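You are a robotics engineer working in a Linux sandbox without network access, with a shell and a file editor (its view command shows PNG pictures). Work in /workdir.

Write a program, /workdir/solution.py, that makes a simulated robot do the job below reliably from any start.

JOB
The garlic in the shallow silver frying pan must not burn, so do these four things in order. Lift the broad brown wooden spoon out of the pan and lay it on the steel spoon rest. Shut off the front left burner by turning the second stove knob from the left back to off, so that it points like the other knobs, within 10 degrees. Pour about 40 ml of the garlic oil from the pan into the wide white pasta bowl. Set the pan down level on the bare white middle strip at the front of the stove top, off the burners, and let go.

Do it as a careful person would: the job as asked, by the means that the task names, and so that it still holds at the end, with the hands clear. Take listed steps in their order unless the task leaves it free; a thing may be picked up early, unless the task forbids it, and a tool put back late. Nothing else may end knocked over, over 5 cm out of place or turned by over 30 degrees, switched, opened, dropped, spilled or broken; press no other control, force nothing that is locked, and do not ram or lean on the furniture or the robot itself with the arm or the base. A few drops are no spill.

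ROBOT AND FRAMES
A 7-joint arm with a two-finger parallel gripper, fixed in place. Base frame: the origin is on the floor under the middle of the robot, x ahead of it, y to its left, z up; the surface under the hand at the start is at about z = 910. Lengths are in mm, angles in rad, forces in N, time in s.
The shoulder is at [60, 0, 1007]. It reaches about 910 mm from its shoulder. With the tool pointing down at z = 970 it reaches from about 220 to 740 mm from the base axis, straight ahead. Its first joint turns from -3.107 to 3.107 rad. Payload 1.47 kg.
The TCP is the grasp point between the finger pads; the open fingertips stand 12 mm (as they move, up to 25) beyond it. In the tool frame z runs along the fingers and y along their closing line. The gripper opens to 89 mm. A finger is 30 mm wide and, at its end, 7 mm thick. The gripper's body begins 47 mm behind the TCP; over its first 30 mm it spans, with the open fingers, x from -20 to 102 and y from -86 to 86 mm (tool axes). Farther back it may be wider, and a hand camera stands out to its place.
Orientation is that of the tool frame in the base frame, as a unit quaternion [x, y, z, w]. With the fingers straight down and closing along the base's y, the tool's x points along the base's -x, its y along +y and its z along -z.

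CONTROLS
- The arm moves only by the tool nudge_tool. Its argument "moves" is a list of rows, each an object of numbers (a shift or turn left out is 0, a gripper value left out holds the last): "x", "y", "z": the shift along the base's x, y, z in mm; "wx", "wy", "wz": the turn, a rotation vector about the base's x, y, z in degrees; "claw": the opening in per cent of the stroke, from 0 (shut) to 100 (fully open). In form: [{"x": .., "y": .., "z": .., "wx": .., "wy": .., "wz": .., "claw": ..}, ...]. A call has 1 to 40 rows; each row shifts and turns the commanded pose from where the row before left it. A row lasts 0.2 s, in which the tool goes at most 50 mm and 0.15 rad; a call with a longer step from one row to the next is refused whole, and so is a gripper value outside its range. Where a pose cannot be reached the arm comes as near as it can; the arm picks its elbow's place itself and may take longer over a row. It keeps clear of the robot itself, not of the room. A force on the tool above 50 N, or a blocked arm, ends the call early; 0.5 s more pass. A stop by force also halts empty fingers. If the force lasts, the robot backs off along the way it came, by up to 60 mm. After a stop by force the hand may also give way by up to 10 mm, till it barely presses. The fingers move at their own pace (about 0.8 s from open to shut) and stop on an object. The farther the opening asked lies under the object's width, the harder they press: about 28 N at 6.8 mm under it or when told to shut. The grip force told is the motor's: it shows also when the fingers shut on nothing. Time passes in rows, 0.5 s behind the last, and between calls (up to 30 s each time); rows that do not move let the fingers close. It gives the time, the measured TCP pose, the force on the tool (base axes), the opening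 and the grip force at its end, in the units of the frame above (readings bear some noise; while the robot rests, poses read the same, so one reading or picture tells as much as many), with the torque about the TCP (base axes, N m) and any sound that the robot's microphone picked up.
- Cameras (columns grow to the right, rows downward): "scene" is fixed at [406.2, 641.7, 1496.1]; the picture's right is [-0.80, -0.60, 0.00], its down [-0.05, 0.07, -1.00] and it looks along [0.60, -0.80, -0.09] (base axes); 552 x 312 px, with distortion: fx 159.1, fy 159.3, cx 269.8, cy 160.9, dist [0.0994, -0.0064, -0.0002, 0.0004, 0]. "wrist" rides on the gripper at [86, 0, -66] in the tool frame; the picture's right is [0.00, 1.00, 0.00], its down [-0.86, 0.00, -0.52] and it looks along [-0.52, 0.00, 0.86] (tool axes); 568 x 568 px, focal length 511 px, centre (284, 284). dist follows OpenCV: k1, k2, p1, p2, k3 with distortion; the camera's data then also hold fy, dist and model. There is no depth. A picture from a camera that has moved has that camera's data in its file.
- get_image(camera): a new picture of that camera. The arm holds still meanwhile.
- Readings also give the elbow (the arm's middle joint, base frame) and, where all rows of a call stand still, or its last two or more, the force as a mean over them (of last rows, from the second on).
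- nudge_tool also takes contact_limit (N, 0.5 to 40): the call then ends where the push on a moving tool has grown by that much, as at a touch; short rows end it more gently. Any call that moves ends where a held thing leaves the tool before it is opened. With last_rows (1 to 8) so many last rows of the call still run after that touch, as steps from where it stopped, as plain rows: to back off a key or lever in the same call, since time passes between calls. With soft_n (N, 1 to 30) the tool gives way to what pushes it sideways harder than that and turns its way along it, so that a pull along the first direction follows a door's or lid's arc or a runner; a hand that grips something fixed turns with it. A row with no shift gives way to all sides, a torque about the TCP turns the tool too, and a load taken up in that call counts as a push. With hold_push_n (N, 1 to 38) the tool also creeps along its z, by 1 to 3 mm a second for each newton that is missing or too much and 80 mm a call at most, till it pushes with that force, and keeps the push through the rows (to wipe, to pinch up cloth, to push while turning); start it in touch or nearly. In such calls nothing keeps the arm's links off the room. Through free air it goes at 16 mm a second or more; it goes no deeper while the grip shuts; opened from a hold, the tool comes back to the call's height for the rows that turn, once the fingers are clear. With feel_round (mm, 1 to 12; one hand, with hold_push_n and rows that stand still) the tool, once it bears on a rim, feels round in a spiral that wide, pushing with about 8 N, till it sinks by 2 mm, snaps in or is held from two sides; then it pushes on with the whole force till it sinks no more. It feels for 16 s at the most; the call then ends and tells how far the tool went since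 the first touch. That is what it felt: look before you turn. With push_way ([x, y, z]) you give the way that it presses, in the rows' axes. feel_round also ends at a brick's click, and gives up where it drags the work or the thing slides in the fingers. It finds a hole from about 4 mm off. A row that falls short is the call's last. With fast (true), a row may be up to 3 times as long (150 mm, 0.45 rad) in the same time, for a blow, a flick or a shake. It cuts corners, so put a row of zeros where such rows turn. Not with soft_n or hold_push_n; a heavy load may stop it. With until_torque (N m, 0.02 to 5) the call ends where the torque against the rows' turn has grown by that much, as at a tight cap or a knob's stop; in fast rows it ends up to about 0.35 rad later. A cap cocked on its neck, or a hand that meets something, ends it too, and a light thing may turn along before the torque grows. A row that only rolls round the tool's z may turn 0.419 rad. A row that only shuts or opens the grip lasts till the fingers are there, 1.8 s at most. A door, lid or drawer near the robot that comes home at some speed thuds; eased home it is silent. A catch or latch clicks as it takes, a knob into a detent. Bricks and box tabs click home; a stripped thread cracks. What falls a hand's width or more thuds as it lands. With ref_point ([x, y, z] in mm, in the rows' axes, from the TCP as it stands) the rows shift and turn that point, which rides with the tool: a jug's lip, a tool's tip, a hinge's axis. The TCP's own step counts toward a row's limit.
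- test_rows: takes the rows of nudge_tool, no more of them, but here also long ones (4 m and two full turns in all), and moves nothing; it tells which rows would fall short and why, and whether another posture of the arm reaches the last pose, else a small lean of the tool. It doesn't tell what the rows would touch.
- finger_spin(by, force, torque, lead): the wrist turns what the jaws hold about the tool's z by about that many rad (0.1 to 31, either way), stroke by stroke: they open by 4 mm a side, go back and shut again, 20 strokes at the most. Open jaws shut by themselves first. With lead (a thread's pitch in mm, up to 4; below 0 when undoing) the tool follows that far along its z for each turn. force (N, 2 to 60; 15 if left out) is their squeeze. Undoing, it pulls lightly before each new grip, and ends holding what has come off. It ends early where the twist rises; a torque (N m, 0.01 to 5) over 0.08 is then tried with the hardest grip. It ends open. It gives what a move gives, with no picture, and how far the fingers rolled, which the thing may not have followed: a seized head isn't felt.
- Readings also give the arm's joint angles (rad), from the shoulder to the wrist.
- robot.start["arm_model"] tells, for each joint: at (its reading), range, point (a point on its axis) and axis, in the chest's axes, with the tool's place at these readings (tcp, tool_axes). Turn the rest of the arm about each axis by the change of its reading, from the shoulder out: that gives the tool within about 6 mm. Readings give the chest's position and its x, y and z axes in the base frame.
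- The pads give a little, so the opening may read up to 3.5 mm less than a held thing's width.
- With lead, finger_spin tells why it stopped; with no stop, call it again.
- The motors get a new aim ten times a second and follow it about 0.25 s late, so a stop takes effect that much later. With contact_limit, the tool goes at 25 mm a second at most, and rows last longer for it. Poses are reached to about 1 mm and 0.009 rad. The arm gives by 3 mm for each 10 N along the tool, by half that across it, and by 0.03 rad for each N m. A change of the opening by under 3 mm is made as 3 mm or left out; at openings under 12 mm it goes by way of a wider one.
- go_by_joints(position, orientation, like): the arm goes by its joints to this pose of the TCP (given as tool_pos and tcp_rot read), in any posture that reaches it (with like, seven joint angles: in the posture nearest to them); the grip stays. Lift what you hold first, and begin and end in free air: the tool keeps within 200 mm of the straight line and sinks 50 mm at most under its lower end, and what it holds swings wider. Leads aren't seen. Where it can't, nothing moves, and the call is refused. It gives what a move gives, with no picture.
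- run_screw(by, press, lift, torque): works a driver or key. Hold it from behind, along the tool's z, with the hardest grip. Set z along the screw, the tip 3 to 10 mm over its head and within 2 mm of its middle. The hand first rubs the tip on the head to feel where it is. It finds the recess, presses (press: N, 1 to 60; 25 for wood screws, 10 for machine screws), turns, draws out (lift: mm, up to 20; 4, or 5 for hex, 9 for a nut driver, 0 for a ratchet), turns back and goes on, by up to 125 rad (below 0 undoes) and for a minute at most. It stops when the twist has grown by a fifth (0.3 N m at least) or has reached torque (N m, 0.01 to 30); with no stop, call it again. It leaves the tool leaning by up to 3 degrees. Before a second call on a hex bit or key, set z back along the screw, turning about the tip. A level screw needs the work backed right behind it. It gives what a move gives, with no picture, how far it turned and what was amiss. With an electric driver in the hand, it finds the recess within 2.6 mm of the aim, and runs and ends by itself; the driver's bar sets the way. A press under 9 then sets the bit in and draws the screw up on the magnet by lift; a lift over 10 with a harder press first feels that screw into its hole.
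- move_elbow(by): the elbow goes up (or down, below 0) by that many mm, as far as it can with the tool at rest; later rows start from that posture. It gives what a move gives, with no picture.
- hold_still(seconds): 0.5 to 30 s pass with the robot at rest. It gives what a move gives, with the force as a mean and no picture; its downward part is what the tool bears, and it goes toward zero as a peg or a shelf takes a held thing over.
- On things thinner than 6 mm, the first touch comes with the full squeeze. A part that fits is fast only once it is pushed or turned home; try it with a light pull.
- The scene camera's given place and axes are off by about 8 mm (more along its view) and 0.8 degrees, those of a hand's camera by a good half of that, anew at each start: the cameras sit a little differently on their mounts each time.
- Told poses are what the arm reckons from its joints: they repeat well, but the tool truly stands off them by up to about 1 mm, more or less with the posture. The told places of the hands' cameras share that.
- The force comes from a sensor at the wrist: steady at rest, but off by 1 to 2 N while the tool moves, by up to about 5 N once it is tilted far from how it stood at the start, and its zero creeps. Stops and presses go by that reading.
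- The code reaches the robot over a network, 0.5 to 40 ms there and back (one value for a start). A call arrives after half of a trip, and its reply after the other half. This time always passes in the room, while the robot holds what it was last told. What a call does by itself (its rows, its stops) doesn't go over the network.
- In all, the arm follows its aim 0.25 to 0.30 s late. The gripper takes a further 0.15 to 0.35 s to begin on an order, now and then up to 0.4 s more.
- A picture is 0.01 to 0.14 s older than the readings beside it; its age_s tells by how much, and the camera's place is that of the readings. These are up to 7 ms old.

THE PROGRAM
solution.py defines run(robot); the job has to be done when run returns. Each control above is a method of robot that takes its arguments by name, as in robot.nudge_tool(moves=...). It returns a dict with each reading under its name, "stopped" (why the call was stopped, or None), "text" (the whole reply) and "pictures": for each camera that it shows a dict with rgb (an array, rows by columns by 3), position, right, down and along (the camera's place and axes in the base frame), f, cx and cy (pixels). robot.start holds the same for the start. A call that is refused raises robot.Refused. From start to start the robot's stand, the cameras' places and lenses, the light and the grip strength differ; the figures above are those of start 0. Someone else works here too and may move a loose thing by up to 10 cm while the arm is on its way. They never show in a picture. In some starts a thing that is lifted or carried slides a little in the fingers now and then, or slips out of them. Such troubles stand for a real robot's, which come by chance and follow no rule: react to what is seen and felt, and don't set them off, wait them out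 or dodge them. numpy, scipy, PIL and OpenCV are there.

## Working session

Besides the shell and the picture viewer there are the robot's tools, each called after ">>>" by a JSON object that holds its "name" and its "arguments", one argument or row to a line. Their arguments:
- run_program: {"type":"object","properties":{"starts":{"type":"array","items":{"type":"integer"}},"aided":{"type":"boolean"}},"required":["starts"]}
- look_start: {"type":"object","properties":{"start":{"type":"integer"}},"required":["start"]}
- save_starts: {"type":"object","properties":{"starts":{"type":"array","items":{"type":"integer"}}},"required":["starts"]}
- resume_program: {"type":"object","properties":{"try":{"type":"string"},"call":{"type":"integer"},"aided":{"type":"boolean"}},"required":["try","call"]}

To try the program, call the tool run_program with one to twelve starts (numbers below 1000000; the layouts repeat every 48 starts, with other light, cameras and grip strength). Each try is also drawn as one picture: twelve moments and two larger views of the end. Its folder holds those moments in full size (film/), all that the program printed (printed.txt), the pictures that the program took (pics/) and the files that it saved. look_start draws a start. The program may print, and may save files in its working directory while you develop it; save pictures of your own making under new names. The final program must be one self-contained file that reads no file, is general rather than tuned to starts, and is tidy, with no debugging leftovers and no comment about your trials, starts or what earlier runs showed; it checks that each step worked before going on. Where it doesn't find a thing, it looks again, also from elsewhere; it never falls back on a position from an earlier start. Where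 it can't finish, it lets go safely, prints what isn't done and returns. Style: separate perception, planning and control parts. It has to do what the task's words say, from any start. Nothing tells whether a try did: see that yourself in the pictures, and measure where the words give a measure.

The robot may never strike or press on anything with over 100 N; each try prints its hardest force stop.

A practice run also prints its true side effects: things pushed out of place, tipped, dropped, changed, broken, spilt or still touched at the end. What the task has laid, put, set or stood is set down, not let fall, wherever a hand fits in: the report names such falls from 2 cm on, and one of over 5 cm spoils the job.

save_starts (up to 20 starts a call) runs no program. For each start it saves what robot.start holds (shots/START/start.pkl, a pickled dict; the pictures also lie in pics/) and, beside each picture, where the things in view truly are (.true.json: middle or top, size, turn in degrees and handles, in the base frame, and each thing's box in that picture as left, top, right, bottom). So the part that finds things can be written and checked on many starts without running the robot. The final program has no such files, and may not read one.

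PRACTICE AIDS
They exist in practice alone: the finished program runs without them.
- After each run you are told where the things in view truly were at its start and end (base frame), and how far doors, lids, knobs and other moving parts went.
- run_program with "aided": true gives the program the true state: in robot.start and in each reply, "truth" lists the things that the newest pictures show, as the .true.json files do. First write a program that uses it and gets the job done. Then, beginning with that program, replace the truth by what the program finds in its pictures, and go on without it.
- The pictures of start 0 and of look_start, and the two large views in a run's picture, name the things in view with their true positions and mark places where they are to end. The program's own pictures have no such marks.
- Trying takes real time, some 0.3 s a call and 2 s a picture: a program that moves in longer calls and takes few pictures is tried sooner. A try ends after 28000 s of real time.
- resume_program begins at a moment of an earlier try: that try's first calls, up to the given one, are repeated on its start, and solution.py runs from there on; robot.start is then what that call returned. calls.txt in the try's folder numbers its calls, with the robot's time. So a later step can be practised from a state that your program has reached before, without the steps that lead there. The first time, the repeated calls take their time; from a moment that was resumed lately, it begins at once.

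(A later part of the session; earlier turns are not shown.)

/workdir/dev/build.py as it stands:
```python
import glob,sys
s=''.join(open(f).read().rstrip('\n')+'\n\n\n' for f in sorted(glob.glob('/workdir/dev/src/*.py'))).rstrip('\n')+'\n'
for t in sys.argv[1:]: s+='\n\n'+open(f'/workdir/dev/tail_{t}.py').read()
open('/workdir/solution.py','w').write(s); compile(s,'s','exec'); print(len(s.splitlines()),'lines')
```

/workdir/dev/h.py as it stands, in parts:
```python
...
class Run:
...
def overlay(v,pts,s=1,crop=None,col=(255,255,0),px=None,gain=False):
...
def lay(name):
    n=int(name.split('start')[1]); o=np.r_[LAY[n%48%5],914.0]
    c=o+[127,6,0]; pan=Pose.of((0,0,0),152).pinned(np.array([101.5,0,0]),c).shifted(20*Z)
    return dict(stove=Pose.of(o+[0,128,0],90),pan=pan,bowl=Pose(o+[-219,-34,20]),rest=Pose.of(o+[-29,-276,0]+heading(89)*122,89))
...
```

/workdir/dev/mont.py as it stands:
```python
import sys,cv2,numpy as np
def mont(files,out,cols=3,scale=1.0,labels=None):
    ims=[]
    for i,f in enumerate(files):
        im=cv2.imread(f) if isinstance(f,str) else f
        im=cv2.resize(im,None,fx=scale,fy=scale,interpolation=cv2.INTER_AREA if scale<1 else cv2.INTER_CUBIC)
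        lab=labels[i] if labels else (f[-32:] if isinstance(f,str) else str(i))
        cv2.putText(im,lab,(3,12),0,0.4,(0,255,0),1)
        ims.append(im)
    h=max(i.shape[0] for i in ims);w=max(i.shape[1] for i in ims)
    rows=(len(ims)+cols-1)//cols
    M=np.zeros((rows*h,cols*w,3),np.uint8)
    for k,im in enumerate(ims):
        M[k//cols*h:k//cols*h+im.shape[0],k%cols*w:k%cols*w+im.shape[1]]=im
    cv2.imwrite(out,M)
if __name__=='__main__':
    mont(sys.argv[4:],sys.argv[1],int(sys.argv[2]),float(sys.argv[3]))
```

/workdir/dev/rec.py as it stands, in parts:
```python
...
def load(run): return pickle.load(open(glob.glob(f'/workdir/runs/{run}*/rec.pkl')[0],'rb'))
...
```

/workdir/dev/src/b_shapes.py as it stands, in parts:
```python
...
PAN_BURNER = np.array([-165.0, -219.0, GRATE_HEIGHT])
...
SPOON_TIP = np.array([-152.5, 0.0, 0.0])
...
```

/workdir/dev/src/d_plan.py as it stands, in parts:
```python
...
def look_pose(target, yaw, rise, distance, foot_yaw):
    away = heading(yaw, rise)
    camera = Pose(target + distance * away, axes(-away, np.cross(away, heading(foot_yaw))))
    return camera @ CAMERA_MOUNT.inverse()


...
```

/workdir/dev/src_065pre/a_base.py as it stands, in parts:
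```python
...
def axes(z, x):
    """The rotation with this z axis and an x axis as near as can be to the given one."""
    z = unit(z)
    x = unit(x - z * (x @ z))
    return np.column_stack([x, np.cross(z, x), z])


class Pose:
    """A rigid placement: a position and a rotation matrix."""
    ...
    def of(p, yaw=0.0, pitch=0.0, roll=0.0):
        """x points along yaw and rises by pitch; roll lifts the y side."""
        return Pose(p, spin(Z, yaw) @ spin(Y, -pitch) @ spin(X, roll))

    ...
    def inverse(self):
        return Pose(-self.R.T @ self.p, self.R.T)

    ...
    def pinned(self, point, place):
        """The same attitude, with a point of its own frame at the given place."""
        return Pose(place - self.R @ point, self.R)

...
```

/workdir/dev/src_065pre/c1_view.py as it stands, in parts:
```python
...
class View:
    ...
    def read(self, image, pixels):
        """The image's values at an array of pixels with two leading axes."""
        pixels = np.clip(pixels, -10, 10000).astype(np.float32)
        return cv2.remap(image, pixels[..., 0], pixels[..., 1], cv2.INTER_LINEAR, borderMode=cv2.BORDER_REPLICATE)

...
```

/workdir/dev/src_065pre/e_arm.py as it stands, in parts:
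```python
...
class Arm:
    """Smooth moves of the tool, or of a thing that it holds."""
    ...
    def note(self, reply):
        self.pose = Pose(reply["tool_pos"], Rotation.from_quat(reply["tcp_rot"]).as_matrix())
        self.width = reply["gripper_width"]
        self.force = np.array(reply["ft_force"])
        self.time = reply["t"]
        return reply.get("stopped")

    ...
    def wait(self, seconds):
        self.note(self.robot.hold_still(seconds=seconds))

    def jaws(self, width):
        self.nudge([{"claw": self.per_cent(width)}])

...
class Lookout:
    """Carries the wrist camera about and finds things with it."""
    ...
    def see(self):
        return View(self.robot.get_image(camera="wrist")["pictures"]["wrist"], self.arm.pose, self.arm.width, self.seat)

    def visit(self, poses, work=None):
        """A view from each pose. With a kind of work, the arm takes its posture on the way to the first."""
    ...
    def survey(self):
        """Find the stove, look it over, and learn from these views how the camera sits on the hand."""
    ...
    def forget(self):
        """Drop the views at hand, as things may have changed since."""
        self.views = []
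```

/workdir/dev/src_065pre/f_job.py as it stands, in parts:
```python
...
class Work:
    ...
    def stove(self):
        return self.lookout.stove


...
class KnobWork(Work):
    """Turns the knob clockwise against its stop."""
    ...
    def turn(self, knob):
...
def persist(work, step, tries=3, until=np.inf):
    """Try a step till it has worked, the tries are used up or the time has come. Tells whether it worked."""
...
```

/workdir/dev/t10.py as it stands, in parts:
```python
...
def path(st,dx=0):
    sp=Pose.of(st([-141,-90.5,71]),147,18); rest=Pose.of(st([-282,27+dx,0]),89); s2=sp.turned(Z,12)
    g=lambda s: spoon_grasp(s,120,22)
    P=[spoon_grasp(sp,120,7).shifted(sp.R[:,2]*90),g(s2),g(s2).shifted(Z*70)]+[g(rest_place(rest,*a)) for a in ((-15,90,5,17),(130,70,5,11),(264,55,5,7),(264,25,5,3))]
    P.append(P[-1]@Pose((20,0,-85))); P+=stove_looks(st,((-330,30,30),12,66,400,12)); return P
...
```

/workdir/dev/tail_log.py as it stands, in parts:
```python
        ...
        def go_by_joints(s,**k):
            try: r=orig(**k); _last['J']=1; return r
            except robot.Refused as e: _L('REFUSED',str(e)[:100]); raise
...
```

View /workdir/runs/065_start136/film.png

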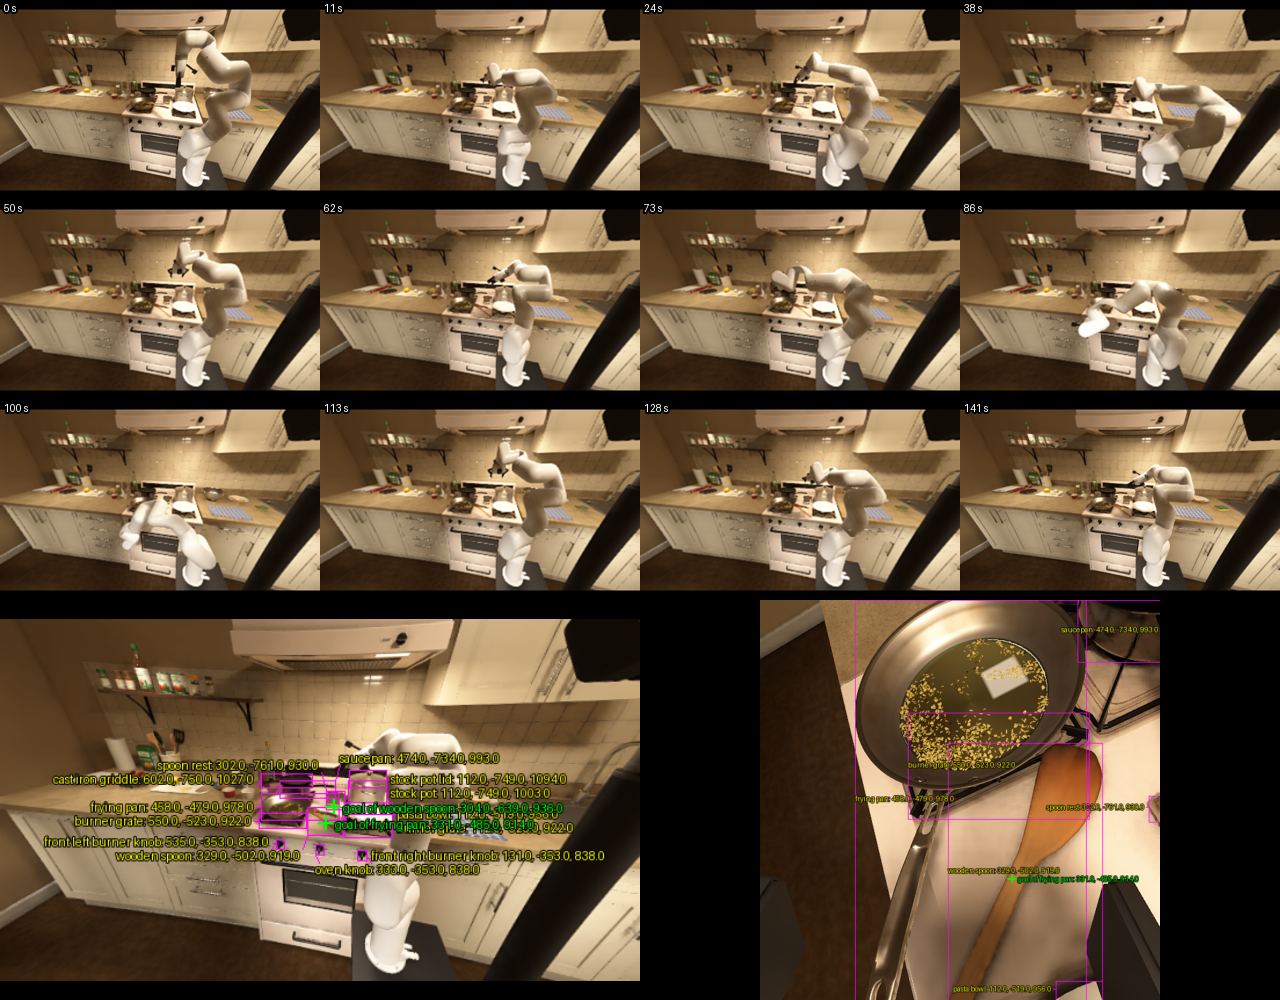

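```bash
cd /workdir/dev; cat tail_drop.py; cat > t75.py <<'EOF'
from h import *
ims=[]
for d in sorted(glob.glob('/workdir/runs/06[05]*')):
    n=os.path.basename(d)
    if n.startswith('065') and not n.endswith('136'): continue
    L=lay(n); S=L['stove']; log=open(d+'/log.txt').read().splitlines()
    f=[l for l in log if 'find_spoon' in l]
    print(n,[l[:60] for l in log if 'STOP' in l])
    for l in f[1:2]:
        a=l.split('[')[1].split(']'); p=Pose.of([float(x) for x in a[0].split()],*[float(x) for x in a[1].split()[:2]])
        q=S.inverse()@p; pp=L['pan'].inverse()@p
        print('   ',l.split()[0],'stove',q.p,'%.0f %.0f'%(q.yaw,q.pitch),'lean',a[1].split()[2],'tip',q(SPOON_TIP),'end',q([151,0,0]),' in pan frame mid',pp.p,'end',pp([151,0,0]))
        R=Run(n); i=int(l.split()[1][1:]); ims.append(cv2.resize(overlay(R.v[i-4],[],gain=True),(400,400)))
while len(ims)%3: ims.append(ims[0]*0)
cv2.imwrite('/tmp/a.png',np.vstack([np.hstack(ims[i:i+3]) for i in range(0,len(ims),3)]))
EOF
python3 t75.py; grep -l "left the tool" /workdir/runs/*/printed.txt /workdir/runs/*/log.txt | cut -d/ -f4 | sort -u | tr '\n' ' '
```

```text
DROPS={}
def run(robot):
    arm=Arm(robot); lookout=Lookout(robot,arm); lookout.survey()
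    spoon=SpoonWork(arm,lookout)
    key=int(round((lookout.stove.p[0]-281)/50)),int(round((-307-lookout.stove.p[1])/50))
    which,share={(0,0):(2,0.5),(0,2):(2,0.95),(1,0):(3,0.3),(2,1):(3,0.6),(1,1):(2,0.75)}[key]
    state=dict(n=0); nudge=arm.nudge
    def dropping(rows,**k):
        if spoon.holding() and state['n']<which:
            state['n']+=1
            if state['n']==which:
                nudge(rows[:int(len(rows)*share)]); nudge([{'claw':34}]); nudge([{'claw':0}])
                print('dropped at',which,share,arm.pose.p.round(),arm.time); return 'the held thing left the tool'
        return nudge(rows,**k)
    arm.nudge=dropping
    persist(spoon,spoon.lay_on_rest); print(arm.time)
060_start111 []
    58.9 stove [-77.5   9.1  15.7] 43 8 lean 9.4 tip [-187.9  -93.8   -6.1] end [ 31.8 111.   37.2]  in pan frame mid [242.6  24.6  -4.3] end [383.9 -24.1  17.2]
060_start112 []
    60.6 stove [-97.2  79.3   3.9] 15 -0 lean 2.1 tip [-244.6   40.3    4.2] end [ 48.8 117.9   3.6]  in pan frame mid [295.3  75.  -16.1] end [397.9 -35.8 -16.4]
060_start113 ['84.8 STOP stopped in row 7: the force on the tool changed by', '112.4 STOP stopped in row 5: the force on the tool changed b']
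    63.3 stove [-173.2   49.5   69.9] 4 16 lean 16.1 tip [-319.6   39.8   28.4] end [-28.2  59.1 111. ]  in pan frame mid [233.3 128.1  49.9] end [309.9   4.6  91. ]
060_start114 []
    63.0 stove [-284.3   46.2   35.7] 6 3 lean 3.1 tip [-435.7   29.8   27.7] end [-134.4   62.5   43.6]  in pan frame mid [178.2 224.6  15.7] end [263.   99.9  23.6]
060_start115 []
    61.1 stove [-108.9   56.8    4.3] 30 -0 lean 2.1 tip [-241.6  -18.3    4.6] end [ 22.5 131.2   4. ]  in pan frame mid [269.9  74.7 -15.7] end [397.3  -6.4 -16. ]
065_start136 ['37.6 STOP stopped in row 9: the held thing left the tool; th', '99.7 STOP stopped in row 18: the torque grew by the amount a']
    58.1 stove [-192.   -51.5    6.2] 42 -0 lean 3.9 tip [-305.3 -153.5    7. ] end [-79.8  49.5   5.4]  in pan frame mid [135.3  97.3 -13.8] end [277.2  45.6 -14.6]
016_start0 020_start0 024_start0 031_start8 051_start109 058_start117 059_start111 059_start112 059_start113 059_start114 059_start115 060_start111 060_start112 060_start113 060_start114 060_start115 061_start120 061_start125 064_start121 065_start136 
```

View /tmp/a.png

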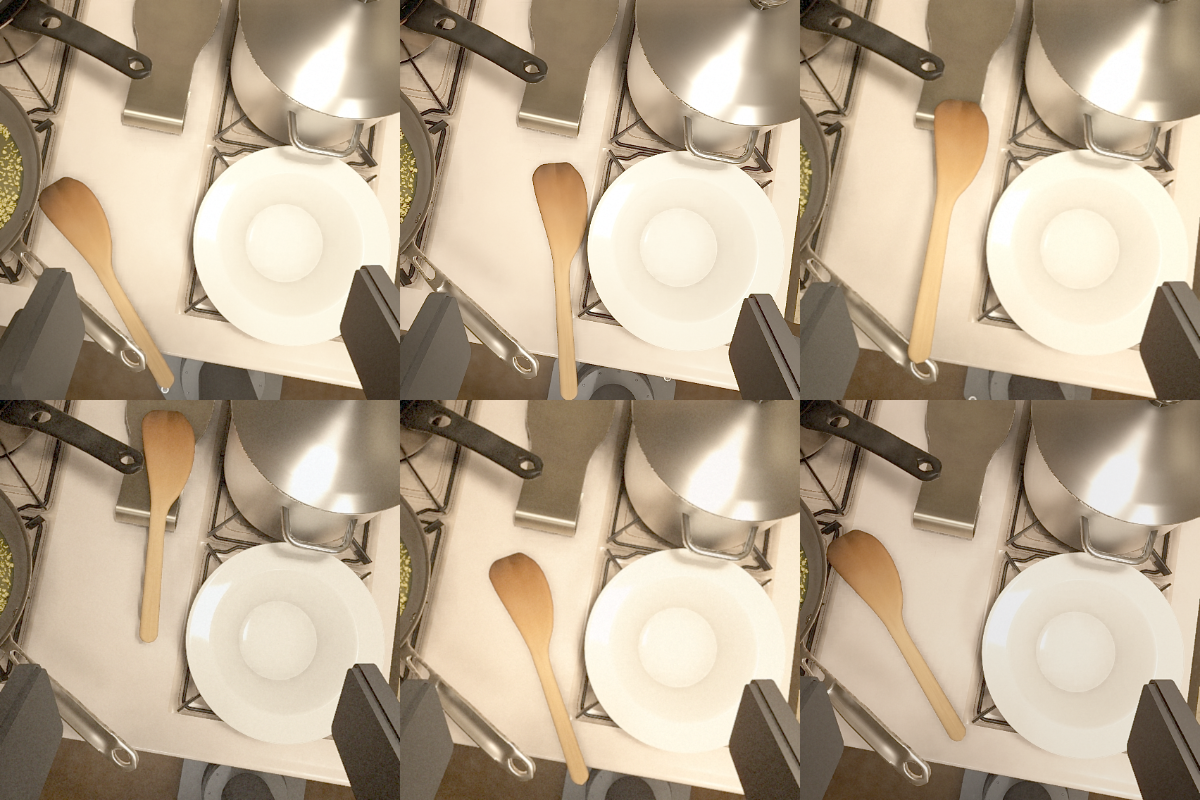

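```bash
cd /workdir/dev; cat > tail_wait.py <<'EOF'
def run(robot):
    arm=Arm(robot); lookout=Lookout(robot,arm); lookout.survey()
    lookout.visit([look_pose(lookout.stove(PAN_BURNER),lookout.stove.yaw,75,330,lookout.stove.yaw)])
    for i in range(6):
        v=lookout.see(); cv2.imwrite('wait%d.png'%i,v.rgb[...,::-1]); print(arm.time)
        for k in range(3): arm.wait(30)
EOF
python3 build.py wait; cat /workdir/runs/060_start113/log.txt | cut -c1-150; cat /workdir/runs/060_start11[34]/printed.txt
```

```text
1456 lines
0.0 brightest_bearing -79.0 []
4.8 #1 find_stove STOVE 0.45/0.22 291 OK [ 332.7 -301.8  914. ] 90.1 0.0 0.0 w 88.9 fz 0.0
16.4 #6 refine_stove STOVE 0.58/0.38 876 OK [ 331.6 -305.5  914. ] 90.2 0.0 0.0 w 88.9 fz -0.2
16.4 #6 find_spoon SPOON 0.79/0.30 598 OK [ 423.2 -446.6  984.2] 147.2 17.8 17.9 w 88.9 fz -0.2
16.4 #6 find_rest REST 0.64/0.35 315 OK [ 306.8 -587.3  914. ] 89.0 0.0 0.0 w 88.9 fz -0.2
16.4 #6 find_pan PAN_RIM 0.86/0.33 390 OK [ 549.1 -475.2  933.5] 152.1 0.0 0.0 w 88.9 fz -0.2
26.2 #7 spoon_still_at SPOON 0.79/0.40 158 OK [ 424.2 -447.3  984.8] 147.4 17.5 17.6 w 31.6 fz 0.3
35.8 #8 spoon_sag SPOON 0.89/0.55 62 OK [ 425.1 -445.2 1049.1] 161.2 21.8 21.9 w 21.4 fz -0.6
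35.8 spoon_sag 0.0 []
39.6 #9 spoon_sag SPOON 0.85/0.55 62 OK [ 278.9 -426.4 1042.3] 94.6 21.0 21.1 w 21.4 fz 0.1
39.6 spoon_sag 0.0 []
63.3 #16 find_spoon SPOON 0.67/0.30 786 OK [ 281.5 -480.2  983.9] 93.8 15.8 16.1 w 88.9 fz -0.2
63.3 #16 find_rest REST 0.63/0.35 448 OK [ 306.3 -587.3  914. ] 89.3 0.0 0.0 w 88.9 fz -0.2
63.3 #16 find_pan PAN_RIM 0.83/0.33 455 OK [ 549.  -475.2  933.9] 152.0 0.0 0.0 w 88.9 fz -0.2
63.3 #16 find_bowl BOWL 0.89/0.30 202 OK [ 113.5 -469.   934. ] 0.0 0.0 0.0 w 88.9 fz -0.2
77.3 #17 spoon_sag SPOON 0.61/0.55 31 NO [ 282.1 -480.7 1060.6] 94.1 16.6 16.8 w 19.5 fz -0.6
77.3 spoon_sag 0.0 []
80.6 #18 spoon_sag SPOON 0.61/0.55 32 NO [ 424.9 -449.8 1058.7] 169.5 20.3 20.5 w 19.5 fz -0.7
80.6 spoon_sag 0.0 []
82.8 #19 spoon_sag SPOON 0.57/0.55 32 NO [ 423.6 -449.3  999.8] 169.6 15.0 15.2 w 19.5 fz -0.4
82.8 spoon_sag 0.0 []
84.8 STOP stopped in row 7: the force on the tool changed by as much as was aske [ 0.3 -0.4  0.6]
94.6 #20 spoon_still_at SPOON 0.78/0.40 162 OK [ 424.7 -450.   983.3] 169.5 16.6 16.8 w 32.0 fz -0.5
101.5 #21 spoon_sag SPOON 0.88/0.55 56 OK [ 427.  -448.7 1053.2] 170.3 16.6 16.8 w 21.4 fz -0.6
101.5 spoon_sag 0.0 []
105.7 #22 spoon_sag SPOON 0.81/0.55 62 OK [ 278.4 -427.5 1042.7] 95.1 21.1 21.2 w 21.4 fz -0.1
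105.7 spoon_sag 0.0 []
108.9 #23 spoon_sag SPOON 0.95/0.55 60 OK [ 297.4 -701.9  984. ] 94.8 10.7 11.0 w 21.4 fz -0.5
108.9 spoon_sag 0.0 []
108.9 #23 rest_still_at REST 0.58/0.30 56 OK [ 306.1 -587.8  914.1] 89.3 0.0 0.0 w 21.4 fz -0.5
110.8 #24 spoon_sag SPOON 0.95/0.55 62 OK [ 297.7 -701.9  950.3] 95.0 6.7 7.1 w 21.4 fz -0.3
110.8 spoon_sag 0.0 []
112.4 STOP stopped in row 5: the force on the tool changed by as much as was aske [-0.2 -0.2  1.2]
118.7 #25 spoon_near SPOON 0.81/0.40 164 OK [ 297.4 -699.9  944.4] 94.7 2.9 3.9 w 88.9 fz 0.3
118.7 joints [-1.6 -0.8 -1.2  0.4 -1.8  0.  -1.1] [0.3 0.6 0.9 2.5 0.8 2.2 2.1]
dropped at 3 0.3 [ 273. -359. 1068.] 43.3
Trouble: the held thing left the tool
Done: the spoon lies on its rest
118.7
dropped at 3 0.6 [ 324. -511. 1038.] 41.9
Trouble: the held thing left the tool
Trouble: the arm does not reach its goal
Trouble: the arm does not reach its goal
93.1
```

>>> {"name": "run_program", "arguments": {
  "starts": [133],
  "aided": true
}}

```text
start 133: the program ran to its end; ended at 572 s after 40 calls; force stops 0; side effects: harm booked: garlic burnt (frying pan, law saute: 0 to 1); picture: runs/066_start133/film.png
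truly, at the start (base frame, mm): wooden spoon middle [419.0, -502.0, 985.0], turned 147.0 degrees; spoon rest middle [302.0, -761.0, 930.0], turned -91.0 degrees; front left burner knob middle [535.0, -353.0, 838.0], turned to 90.0 degrees (shut 0.0, open 165.0); frying pan middle [458.0, -479.0, 978.0], turned 152.0 degrees; pasta bowl middle [112.0, -519.0, 956.0], turned 180.0 degrees; stove middle strip top [331.0, -485.0, 914.0], turned 180.0 degrees
truly, at the end (base frame, mm): wooden spoon middle [419.0, -502.0, 985.0], turned 147.0 degrees; spoon rest middle [302.0, -761.0, 930.0], turned -91.0 degrees; front left burner knob middle [535.0, -353.0, 838.0], turned to 90.0 degrees (shut 0.0, open 165.0); frying pan middle [458.0, -479.0, 978.0], turned 152.0 degrees; pasta bowl middle [112.0, -519.0, 956.0], turned 180.0 degrees; stove middle strip top [331.0, -485.0, 914.0], turned 180.0 degrees; burner grate middle [550.0, -523.0, 922.0], turned 180.0 degrees; back left burner knob middle [635.0, -353.0, 838.0], turned to 0.0 degrees (shut 0.0, open 165.0); cast iron griddle middle [602.0, -750.0, 1027.0], turned 30.0 degrees; saucepan middle [474.0, -734.0, 993.0], turned 154.0 degrees; oven knob middle [333.0, -353.0, 838.0], turned to 0.0 degrees (shut 0.0, open 265.0); burner grate middle [550.0, -746.0, 922.0], turned 0.0 degrees
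truly, parts that move: front left burner knob turns from 0 (shut) to 165 (open) degrees: 90 at the start, 90 to 90 on the way, 90 at the end; hood light knob turns from 0 (shut) to 90 (open) degrees: 90 at the start, 90 to 90 on the way, 90 at the end; oven knob turns from 0 (shut) to 265 (open) degrees: 0 at the start, 0 to 0 on the way, 0 at the end; back left burner knob turns from 0 (shut) to 165 (open) degrees: 0 at the start, 0 to 0 on the way, 0 at the end; front right burner knob turns from 0 (shut) to 165 (open) degrees: 0 at the start, 0 to 0 on the way, 0 at the end; back right burner knob turns from 0 (shut) to 165 (open) degrees: 0 at the start, 0 to 0 on the way, 0 at the end
22.4
114.0
205.6
297.2
388.8
480.4
```

```bash
cd /workdir/runs/066_start133; python3 -c "
import cv2,numpy as np
I=[cv2.resize(cv2.imread('wait%d.png'%i)[84:484,84:484],(400,400)) for i in range(6)]
cv2.imwrite('/tmp/a.png',np.vstack([np.hstack(I[:3]),np.hstack(I[3:])]))"; cd /workdir; for d in runs/*; do t=$(tail -1 $d/calls.txt 2>/dev/null | awk '{print $2}'); echo -n "$(basename $d):$t "; done | tr ' ' '\n' | awk -F: '$2>150' | head -30 | tr '\n' ' '; ls runs/066_start133
```

```text
014_start0:187.8 015_start0:318.1 016_start0:221.0 017_start0:237.1 018_start0:194.0 021_start0:369.2 022_start0:299.9 023_start0:272.1 025_start0:181.1 026_start0:153.8 028_start0:225.1 034_start0:193.6 035_start0:224.3 036_start0:226.6 037_start0:227.6 038_start0:164.2 042_start5:180.7 044_start5:167.6 045_start2:174.2 045_start3:166.4 045_start7:173.8 045_start8:171.4 045_start9:166.8 046_start12:169.1 046_start13:166.2 046_start14:165.3 046_start15:164.3 046_start16:165.9 048_start100:205.7 048_start101:223.8 calls.txt
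film
film.png
pics
printed.txt
solution.py
wait0.png
wait1.png
wait2.png
wait3.png
wait4.png
wait5.png
```

View /tmp/a.png

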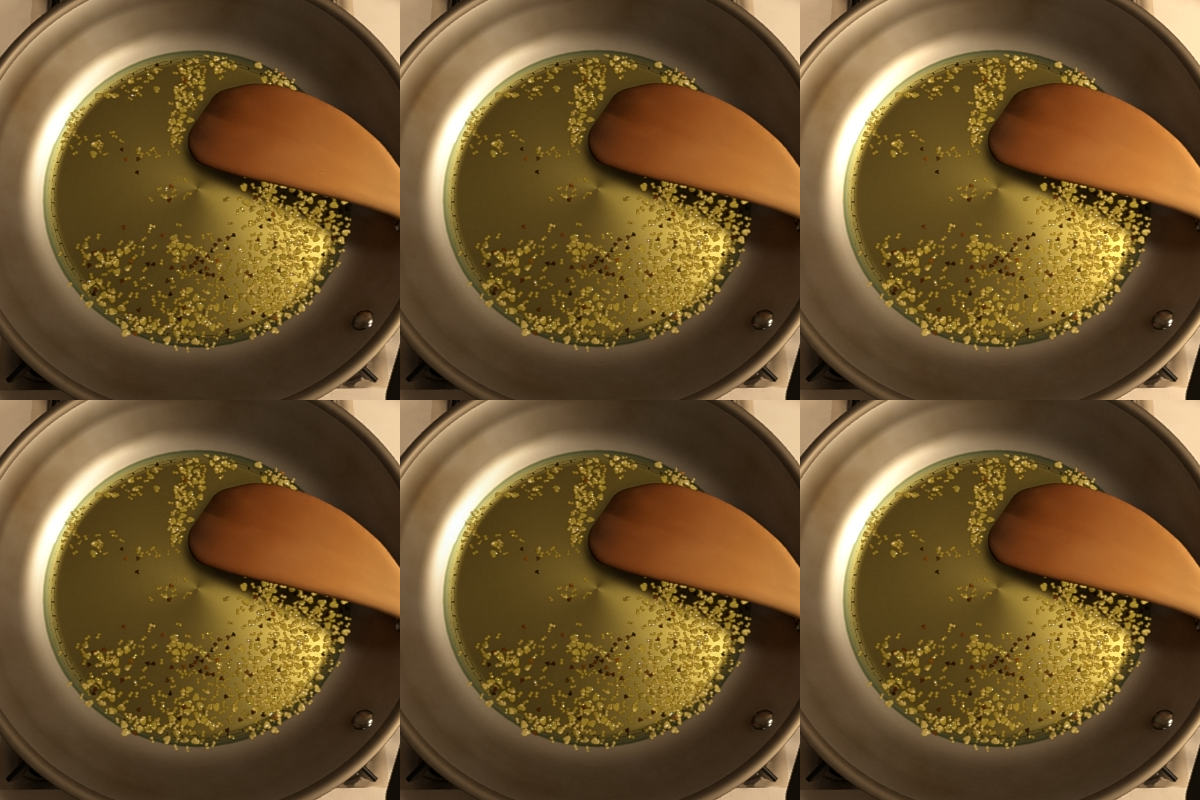

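```bash
cd /workdir/dev; python3 - <<'EOF'
import pickle
k={}
for n,T in zip((0,1,2,3,4),(140,180,230,300,400)):
    s=pickle.load(open(f'/workdir/shots/{n}/start.pkl','rb')); k[round(float(s['pictures']['scene']['position'][0]),1)]=T
print(k)
open('tail_wait.py','w').write(f'''def run(robot):
    K={k}; x=robot.start['pictures']['scene']['position'][0]; T=K[min(K,key=lambda a:abs(a-x))]
    arm=Arm(robot); lookout=Lookout(robot,arm); lookout.survey(); lookout.forget()
    while arm.time<T-23: arm.wait(max(0.5,min(30,T-22-arm.time)))
    knob=KnobWork(arm,lookout); turn=knob.turn
    def t(k): turn(k); print('off at',arm.time-3)
    knob.turn=t
    persist(knob,knob.shut_off)
    for k in range(5): arm.wait(30)
''')
EOF
python3 build.py wait
```

```text
{406.2: 140, 221.8: 180, 401.7: 230, 221.6: 300, 399.4: 400}
1459 lines
```

>>> {"name": "run_program", "arguments": {
  "starts": [0,1,2,3,4],
  "aided": true
}}

```text
start 0: the program ran to its end; ended at 297 s after 40 calls; force stops 0; side effects: none; picture: runs/067_start0/film.png
truly, at the start (base frame, mm): wooden spoon middle [369.0, -452.0, 985.0], turned 147.0 degrees; spoon rest middle [252.0, -711.0, 930.0], turned -91.0 degrees; front left burner knob middle [485.0, -303.0, 838.0], turned to 90.0 degrees (shut 0.0, open 165.0); frying pan middle [408.0, -429.0, 978.0], turned 152.0 degrees; pasta bowl middle [62.0, -469.0, 956.0], turned 180.0 degrees; stove middle strip top [281.0, -435.0, 914.0], turned 180.0 degrees; burner grate middle [62.0, -472.0, 922.0], turned 180.0 degrees; stock pot lid middle [62.0, -699.0, 1094.0], turned -90.0 degrees; stock pot middle [62.0, -699.0, 1003.0], turned -90.0 degrees; burner grate middle [62.0, -696.0, 922.0], turned 0.0 degrees; oven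 knob middle [283.0, -303.0, 838.0], turned to 0.0 degrees (shut 0.0, open 265.0); burner grate middle [500.0, -472.0, 922.0], turned -180.0 degrees
truly, at the end (base frame, mm): wooden spoon middle [369.0, -452.0, 985.0], turned 147.0 degrees; spoon rest middle [252.0, -711.0, 930.0], turned -91.0 degrees; front left burner knob middle [485.0, -303.0, 838.0], turned to -0.0 degrees (shut 0.0, open 165.0); frying pan middle [408.0, -429.0, 978.0], turned 152.0 degrees; pasta bowl middle [62.0, -469.0, 956.0], turned 180.0 degrees; stove middle strip top [281.0, -435.0, 914.0], turned 180.0 degrees; back left burner knob middle [585.0, -303.0, 838.0], turned to 0.0 degrees (shut 0.0, open 165.0); burner grate middle [500.0, -472.0, 922.0], turned -180.0 degrees
truly, parts that move: front left burner knob turns from 0 (shut) to 165 (open) degrees: 90 at the start, -0 to 91.6 on the way, -0 at the end; oven knob turns from 0 (shut) to 265 (open) degrees: 0 at the start, 0 to 0 on the way, 0 at the end; hood light knob turns from 0 (shut) to 90 (open) degrees: 90 at the start, 90 to 90 on the way, 90 at the end; back left burner knob turns from 0 (shut) to 165 (open) degrees: 0 at the start, 0 to 0 on the way, 0 at the end; oven door turns from 0 (shut) to 88 (open) degrees: -0 at the start, -0 to -0 on the way, -0 at the end
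off at 138.2
Done: the knob points -1 degrees from off

start 1: the program ran to its end; ended at 339 s after 40 calls; force stops 0; side effects: harm booked: garlic burnt (frying pan, law saute: 0 to 1); picture: runs/067_start1/film.png
truly, at the start (base frame, mm): wooden spoon middle [369.0, -552.0, 985.0], turned 147.0 degrees; spoon rest middle [252.0, -811.0, 930.0], turned -91.0 degrees; front left burner knob middle [485.0, -403.0, 838.0], turned to 90.0 degrees (shut 0.0, open 165.0); frying pan middle [408.0, -529.0, 978.0], turned 152.0 degrees; pasta bowl middle [62.0, -569.0, 956.0], turned 180.0 degrees; stove middle strip top [281.0, -535.0, 914.0], turned 180.0 degrees
truly, at the end (base frame, mm): wooden spoon middle [369.0, -552.0, 985.0], turned 147.0 degrees; spoon rest middle [252.0, -811.0, 930.0], turned -91.0 degrees; front left burner knob middle [485.0, -403.0, 838.0], turned to -0.0 degrees (shut 0.0, open 165.0); frying pan middle [408.0, -529.0, 978.0], turned 152.0 degrees; pasta bowl middle [62.0, -569.0, 956.0], turned 180.0 degrees; stove middle strip top [281.0, -535.0, 914.0], turned 180.0 degrees; back left burner knob middle [585.0, -403.0, 838.0], turned to 0.0 degrees (shut 0.0, open 165.0); burner grate middle [500.0, -573.0, 922.0], turned 180.0 degrees
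truly, parts that move: front left burner knob turns from 0 (shut) to 165 (open) degrees: 90 at the start, -0 to 91.1 on the way, -0 at the end; oven knob turns from 0 (shut) to 265 (open) degrees: 0 at the start, 0 to 0 on the way, 0 at the end; back left burner knob turns from 0 (shut) to 165 (open) degrees: 0 at the start, 0 to 0 on the way, 0 at the end; front right burner knob turns from 0 (shut) to 165 (open) degrees: 0 at the start, 0 to 0 on the way, 0 at the end; back right burner knob turns from 0 (shut) to 165 (open) degrees: 0 at the start, 0 to 0 on the way, 0 at the end; oven door turns from 0 (shut) to 88 (open) degrees: -0 at the start, -0 to -0 on the way, -0 at the end
off at 180.3
Done: the knob points 1 degrees from off

start 2: the program ran to its end; ended at 386 s after 42 calls; force stops 0; side effects: harm booked: garlic burnt (frying pan, law saute: 0 to 1); picture: runs/067_start2/film.png
truly, at the start (base frame, mm): wooden spoon middle [419.0, -452.0, 985.0], turned 147.0 degrees; spoon rest middle [302.0, -711.0, 930.0], turned -91.0 degrees; front left burner knob middle [535.0, -303.0, 838.0], turned to 90.0 degrees (shut 0.0, open 165.0); frying pan middle [458.0, -429.0, 978.0], turned 152.0 degrees; pasta bowl middle [112.0, -469.0, 956.0], turned 180.0 degrees; stove middle strip top [331.0, -435.0, 914.0], turned 180.0 degrees; burner grate middle [112.0, -472.0, 922.0], turned 180.0 degrees; hood light knob middle [100.0, -421.0, 1655.0], turned to 90.0 degrees (shut 0.0, open 90.0); front right burner knob middle [131.0, -303.0, 838.0], turned to 0.0 degrees (shut 0.0, open 165.0); back right burner knob middle [31.0, -303.0, 838.0], turned to 0.0 degrees (shut 0.0, open 165.0)
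truly, at the end (base frame, mm): wooden spoon middle [419.0, -452.0, 985.0], turned 147.0 degrees; spoon rest middle [302.0, -711.0, 930.0], turned -91.0 degrees; frying pan middle [458.0, -429.0, 978.0], turned 152.0 degrees; pasta bowl middle [112.0, -469.0, 956.0], turned 180.0 degrees; burner grate middle [550.0, -472.0, 922.0], turned -180.0 degrees
truly, parts that move: front left burner knob turns from 0 (shut) to 165 (open) degrees: 90 at the start, -0 to 91 on the way, -0 at the end; hood light knob turns from 0 (shut) to 90 (open) degrees: 90 at the start, 90 to 90 on the way, 90 at the end; front right burner knob turns from 0 (shut) to 165 (open) degrees: 0 at the start, 0 to 0 on the way, 0 at the end; back right burner knob turns from 0 (shut) to 165 (open) degrees: 0 at the start, 0 to 0 on the way, 0 at the end; oven knob turns from 0 (shut) to 265 (open) degrees: 0 at the start, 0 to 0 on the way, 0 at the end; back left burner knob turns from 0 (shut) to 165 (open) degrees: 0 at the start, 0 to 0 on the way, 0 at the end; oven door turns from 0 (shut) to 88 (open) degrees: -0 at the start, -0 to -0 on the way, -0 at the end
off at 227.8
Done: the knob points -1 degrees from off

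start 3: the program ran to its end; ended at 456 s after 44 calls; force stops 0; side effects: harm booked: garlic burnt (frying pan, law saute: 0 to 1); picture: runs/067_start3/film.png
truly, at the start (base frame, mm): wooden spoon middle [469.0, -502.0, 985.0], turned 147.0 degrees; spoon rest middle [352.0, -761.0, 930.0], turned -91.0 degrees; front left burner knob middle [585.0, -353.0, 838.0], turned to 90.0 degrees (shut 0.0, open 165.0); frying pan middle [508.0, -479.0, 978.0], turned 152.0 degrees; pasta bowl middle [162.0, -519.0, 956.0], turned 180.0 degrees; stove middle strip top [381.0, -485.0, 914.0], turned 180.0 degrees
truly, at the end (base frame, mm): wooden spoon middle [469.0, -502.0, 985.0], turned 147.0 degrees; spoon rest middle [352.0, -761.0, 930.0], turned -91.0 degrees; front left burner knob middle [585.0, -353.0, 838.0], turned to -0.0 degrees (shut 0.0, open 165.0); frying pan middle [508.0, -479.0, 978.0], turned 152.0 degrees; pasta bowl middle [162.0, -519.0, 956.0], turned 180.0 degrees; stove middle strip top [381.0, -485.0, 914.0], turned 180.0 degrees; back left burner knob middle [685.0, -353.0, 838.0], turned to 0.0 degrees (shut 0.0, open 165.0); burner grate middle [600.0, -523.0, 922.0], turned 180.0 degrees
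truly, parts that move: front left burner knob turns from 0 (shut) to 165 (open) degrees: 90 at the start, -0 to 91.5 on the way, -0 at the end; hood light knob turns from 0 (shut) to 90 (open) degrees: 90 at the start, 90 to 90 on the way, 90 at the end; oven knob turns from 0 (shut) to 265 (open) degrees: 0 at the start, 0 to 0 on the way, 0 at the end; back left burner knob turns from 0 (shut) to 165 (open) degrees: 0 at the start, 0 to 0 on the way, 0 at the end; front right burner knob turns from 0 (shut) to 165 (open) degrees: 0 at the start, 0 to 0 on the way, 0 at the end; back right burner knob turns from 0 (shut) to 165 (open) degrees: 0 at the start, 0 to 0 on the way, 0 at the end; oven door turns from 0 (shut) to 88 (open) degrees: -0 at the start, -0 to -0 on the way, -0 at the end
off at 297.6
Done: the knob points -1 degrees from off

start 4: the program ran to its end; ended at 558 s after 47 calls; force stops 0; side effects: harm booked: garlic burnt (frying pan, law saute: 0 to 1); picture: runs/067_start4/film.png
truly, at the start (base frame, mm): wooden spoon middle [419.0, -502.0, 985.0], turned 147.0 degrees; spoon rest middle [302.0, -761.0, 930.0], turned -91.0 degrees; front left burner knob middle [535.0, -353.0, 838.0], turned to 90.0 degrees (shut 0.0, open 165.0); frying pan middle [458.0, -479.0, 978.0], turned 152.0 degrees; pasta bowl middle [112.0, -519.0, 956.0], turned 180.0 degrees; stove middle strip top [331.0, -485.0, 914.0], turned 180.0 degrees; burner grate middle [112.0, -523.0, 922.0], turned 180.0 degrees; front right burner knob middle [131.0, -353.0, 838.0], turned to 0.0 degrees (shut 0.0, open 165.0); oven knob middle [333.0, -353.0, 838.0], turned to 0.0 degrees (shut 0.0, open 265.0); back right burner knob middle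 [31.0, -353.0, 838.0], turned to 0.0 degrees (shut 0.0, open 165.0); stock pot lid middle [112.0, -749.0, 1094.0], turned -90.0 degrees
truly, at the end (base frame, mm): wooden spoon middle [419.0, -502.0, 985.0], turned 147.0 degrees; spoon rest middle [302.0, -761.0, 930.0], turned -91.0 degrees; front left burner knob middle [535.0, -353.0, 838.0], turned to -0.0 degrees (shut 0.0, open 165.0); frying pan middle [458.0, -479.0, 978.0], turned 152.0 degrees; pasta bowl middle [112.0, -519.0, 956.0], turned 180.0 degrees; stove middle strip top [331.0, -485.0, 914.0], turned 180.0 degrees; back left burner knob middle [635.0, -353.0, 838.0], turned to 0.0 degrees (shut 0.0, open 165.0); burner grate middle [550.0, -523.0, 922.0], turned 180.0 degrees
truly, parts that move: front left burner knob turns from 0 (shut) to 165 (open) degrees: 90 at the start, -0 to 90 on the way, -0 at the end; front right burner knob turns from 0 (shut) to 165 (open) degrees: 0 at the start, 0 to 0 on the way, 0 at the end; oven knob turns from 0 (shut) to 265 (open) degrees: 0 at the start, 0 to 0 on the way, 0 at the end; back right burner knob turns from 0 (shut) to 165 (open) degrees: 0 at the start, 0 to 0 on the way, 0 at the end; hood light knob turns from 0 (shut) to 90 (open) degrees: 90 at the start, 90 to 90 on the way, 90 at the end; back left burner knob turns from 0 (shut) to 165 (open) degrees: 0 at the start, 0 to 0 on the way, 0 at the end; oven door turns from 0 (shut) to 88 (open) degrees: -0 at the start, -0 to -0 on the way, -0 at the end
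off at 399.6
Done: the knob points 2 degrees from off
```

```bash
cd /workdir/dev; sed -i 's/K={[^}]*}/K={406.2: 174, 221.8: 146, 401.7: 158, 221.6: 152, 399.4: 168}/' tail_wait.py; python3 build.py wait
```

```text
1459 lines
```

>>> {"name": "run_program", "arguments": {
  "starts": [1,2,3,4],
  "aided": true
}}

```text
start 1: the program ran to its end; ended at 305 s after 39 calls; force stops 0; side effects: harm booked: garlic burnt (frying pan, law saute: 0 to 1); picture: runs/068_start1/film.png
truly, at the start (base frame, mm): wooden spoon middle [369.0, -552.0, 985.0], turned 147.0 degrees; spoon rest middle [252.0, -811.0, 930.0], turned -91.0 degrees; front left burner knob middle [485.0, -403.0, 838.0], turned to 90.0 degrees (shut 0.0, open 165.0); frying pan middle [408.0, -529.0, 978.0], turned 152.0 degrees; pasta bowl middle [62.0, -569.0, 956.0], turned 180.0 degrees; stove middle strip top [281.0, -535.0, 914.0], turned 180.0 degrees
truly, at the end (base frame, mm): wooden spoon middle [369.0, -552.0, 985.0], turned 147.0 degrees; spoon rest middle [252.0, -811.0, 930.0], turned -91.0 degrees; front left burner knob middle [485.0, -403.0, 838.0], turned to -0.0 degrees (shut 0.0, open 165.0); frying pan middle [408.0, -529.0, 978.0], turned 152.0 degrees; pasta bowl middle [62.0, -569.0, 956.0], turned 180.0 degrees; stove middle strip top [281.0, -535.0, 914.0], turned 180.0 degrees; back left burner knob middle [585.0, -403.0, 838.0], turned to 0.0 degrees (shut 0.0, open 165.0); burner grate middle [500.0, -573.0, 922.0], turned 180.0 degrees
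truly, parts that move: front left burner knob turns from 0 (shut) to 165 (open) degrees: 90 at the start, -0 to 91 on the way, -0 at the end; oven knob turns from 0 (shut) to 265 (open) degrees: 0 at the start, 0 to 0 on the way, 0 at the end; back left burner knob turns from 0 (shut) to 165 (open) degrees: 0 at the start, 0 to 0 on the way, 0 at the end; front right burner knob turns from 0 (shut) to 165 (open) degrees: 0 at the start, 0 to 0 on the way, 0 at the end; back right burner knob turns from 0 (shut) to 165 (open) degrees: 0 at the start, 0 to 0 on the way, 0 at the end; oven door turns from 0 (shut) to 88 (open) degrees: -0 at the start, -0 to -0 on the way, -0 at the end
off at 146.2
Done: the knob points 1 degrees from off

start 2: the program ran to its end; ended at 314 s after 39 calls; force stops 0; side effects: harm booked: garlic burnt (frying pan, law saute: 0 to 1); picture: runs/068_start2/film.png
truly, at the start (base frame, mm): wooden spoon middle [419.0, -452.0, 985.0], turned 147.0 degrees; spoon rest middle [302.0, -711.0, 930.0], turned -91.0 degrees; front left burner knob middle [535.0, -303.0, 838.0], turned to 90.0 degrees (shut 0.0, open 165.0); frying pan middle [458.0, -429.0, 978.0], turned 152.0 degrees; pasta bowl middle [112.0, -469.0, 956.0], turned 180.0 degrees; stove middle strip top [331.0, -435.0, 914.0], turned 180.0 degrees; burner grate middle [112.0, -472.0, 922.0], turned 180.0 degrees; hood light knob middle [100.0, -421.0, 1655.0], turned to 90.0 degrees (shut 0.0, open 90.0); front right burner knob middle [131.0, -303.0, 838.0], turned to 0.0 degrees (shut 0.0, open 165.0); back right burner knob middle [31.0, -303.0, 838.0], turned to 0.0 degrees (shut 0.0, open 165.0)
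truly, at the end (base frame, mm): wooden spoon middle [419.0, -452.0, 985.0], turned 147.0 degrees; spoon rest middle [302.0, -711.0, 930.0], turned -91.0 degrees; frying pan middle [458.0, -429.0, 978.0], turned 152.0 degrees; pasta bowl middle [112.0, -469.0, 956.0], turned 180.0 degrees; burner grate middle [550.0, -472.0, 922.0], turned -180.0 degrees
truly, parts that move: front left burner knob turns from 0 (shut) to 165 (open) degrees: 90 at the start, -0 to 90.5 on the way, -0 at the end; hood light knob turns from 0 (shut) to 90 (open) degrees: 90 at the start, 90 to 90 on the way, 90 at the end; front right burner knob turns from 0 (shut) to 165 (open) degrees: 0 at the start, 0 to 0 on the way, 0 at the end; back right burner knob turns from 0 (shut) to 165 (open) degrees: 0 at the start, 0 to 0 on the way, 0 at the end; oven knob turns from 0 (shut) to 265 (open) degrees: 0 at the start, 0 to 0 on the way, 0 at the end; back left burner knob turns from 0 (shut) to 165 (open) degrees: 0 at the start, 0 to 0 on the way, 0 at the end; oven door turns from 0 (shut) to 88 (open) degrees: -0 at the start, -0 to -0 on the way, -0 at the end
off at 155.7
Done: the knob points 2 degrees from off

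start 3: the program ran to its end; ended at 310 s after 39 calls; force stops 0; side effects: harm booked: garlic burnt (frying pan, law saute: 0 to 1); picture: runs/068_start3/film.png
truly, at the start (base frame, mm): wooden spoon middle [469.0, -502.0, 985.0], turned 147.0 degrees; spoon rest middle [352.0, -761.0, 930.0], turned -91.0 degrees; front left burner knob middle [585.0, -353.0, 838.0], turned to 90.0 degrees (shut 0.0, open 165.0); frying pan middle [508.0, -479.0, 978.0], turned 152.0 degrees; pasta bowl middle [162.0, -519.0, 956.0], turned 180.0 degrees; stove middle strip top [381.0, -485.0, 914.0], turned 180.0 degrees
truly, at the end (base frame, mm): wooden spoon middle [469.0, -502.0, 985.0], turned 147.0 degrees; spoon rest middle [352.0, -761.0, 930.0], turned -91.0 degrees; front left burner knob middle [585.0, -353.0, 838.0], turned to -0.0 degrees (shut 0.0, open 165.0); frying pan middle [508.0, -479.0, 978.0], turned 152.0 degrees; pasta bowl middle [162.0, -519.0, 956.0], turned 180.0 degrees; stove middle strip top [381.0, -485.0, 914.0], turned 180.0 degrees; back left burner knob middle [685.0, -353.0, 838.0], turned to 0.0 degrees (shut 0.0, open 165.0); burner grate middle [600.0, -523.0, 922.0], turned 180.0 degrees
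truly, parts that move: front left burner knob turns from 0 (shut) to 165 (open) degrees: 90 at the start, -0 to 90 on the way, -0 at the end; hood light knob turns from 0 (shut) to 90 (open) degrees: 90 at the start, 90 to 90 on the way, 90 at the end; oven knob turns from 0 (shut) to 265 (open) degrees: 0 at the start, 0 to 0 on the way, 0 at the end; back left burner knob turns from 0 (shut) to 165 (open) degrees: 0 at the start, 0 to 0 on the way, 0 at the end; front right burner knob turns from 0 (shut) to 165 (open) degrees: 0 at the start, 0 to 0 on the way, 0 at the end; back right burner knob turns from 0 (shut) to 165 (open) degrees: 0 at the start, 0 to 0 on the way, 0 at the end; oven door turns from 0 (shut) to 88 (open) degrees: -0 at the start, -0 to -0 on the way, -0 at the end
off at 151.8
Done: the knob points -1 degrees from off

start 4: the program ran to its end; ended at 324 s after 40 calls; force stops 0; side effects: harm booked: garlic burnt (frying pan, law saute: 0 to 1); picture: runs/068_start4/film.png
truly, at the start (base frame, mm): wooden spoon middle [419.0, -502.0, 985.0], turned 147.0 degrees; spoon rest middle [302.0, -761.0, 930.0], turned -91.0 degrees; front left burner knob middle [535.0, -353.0, 838.0], turned to 90.0 degrees (shut 0.0, open 165.0); frying pan middle [458.0, -479.0, 978.0], turned 152.0 degrees; pasta bowl middle [112.0, -519.0, 956.0], turned 180.0 degrees; stove middle strip top [331.0, -485.0, 914.0], turned 180.0 degrees; burner grate middle [112.0, -523.0, 922.0], turned 180.0 degrees; front right burner knob middle [131.0, -353.0, 838.0], turned to 0.0 degrees (shut 0.0, open 165.0); oven knob middle [333.0, -353.0, 838.0], turned to 0.0 degrees (shut 0.0, open 265.0); back right burner knob middle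 [31.0, -353.0, 838.0], turned to 0.0 degrees (shut 0.0, open 165.0); stock pot lid middle [112.0, -749.0, 1094.0], turned -90.0 degrees
truly, at the end (base frame, mm): wooden spoon middle [419.0, -502.0, 985.0], turned 147.0 degrees; spoon rest middle [302.0, -761.0, 930.0], turned -91.0 degrees; front left burner knob middle [535.0, -353.0, 838.0], turned to -0.0 degrees (shut 0.0, open 165.0); frying pan middle [458.0, -479.0, 978.0], turned 152.0 degrees; pasta bowl middle [112.0, -519.0, 956.0], turned 180.0 degrees; stove middle strip top [331.0, -485.0, 914.0], turned 180.0 degrees; back left burner knob middle [635.0, -353.0, 838.0], turned to 0.0 degrees (shut 0.0, open 165.0); burner grate middle [550.0, -523.0, 922.0], turned 180.0 degrees
truly, parts that move: front left burner knob turns from 0 (shut) to 165 (open) degrees: 90 at the start, -0 to 93.2 on the way, -0 at the end; front right burner knob turns from 0 (shut) to 165 (open) degrees: 0 at the start, 0 to 0 on the way, 0 at the end; oven knob turns from 0 (shut) to 265 (open) degrees: 0 at the start, 0 to 0 on the way, 0 at the end; back right burner knob turns from 0 (shut) to 165 (open) degrees: 0 at the start, 0 to 0 on the way, 0 at the end; hood light knob turns from 0 (shut) to 90 (open) degrees: 90 at the start, 90 to 90 on the way, 90 at the end; back left burner knob turns from 0 (shut) to 165 (open) degrees: 0 at the start, 0 to 0 on the way, 0 at the end; oven door turns from 0 (shut) to 88 (open) degrees: -0 at the start, -0 to -0 on the way, -0 at the end
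off at 165.7
Done: the knob points -1 degrees from off
```

```bash
cd /workdir/dev; cat > tail_hand.py <<'EOF'
import pickle
def run(robot):
    arm=Arm(robot); P=robot.start['pictures']['scene']; c=np.array(P['position']); a=np.array(P['along']); r=np.array(P['right']); out=[]
    for k,x in enumerate((a,-a,Z)):
        pose=Pose(R=axes(-r,x)).pinned(np.array([20.,0,-70]),c+260*a)
        arm.note(robot.go_by_joints(position=pose.p.tolist(),orientation=Rotation.from_matrix(pose.R).as_quat().tolist()))
        for w in (30,89)[:2-(k>0)]:
            arm.jaws(w); arm.wait(1); out.append((robot.get_image(camera='scene')['pictures']['scene'],arm.pose.p,arm.pose.R,arm.width))
    pickle.dump(out,open('hand.pkl','wb'))
EOF
python3 build.py hand
```

```text
1459 lines
```

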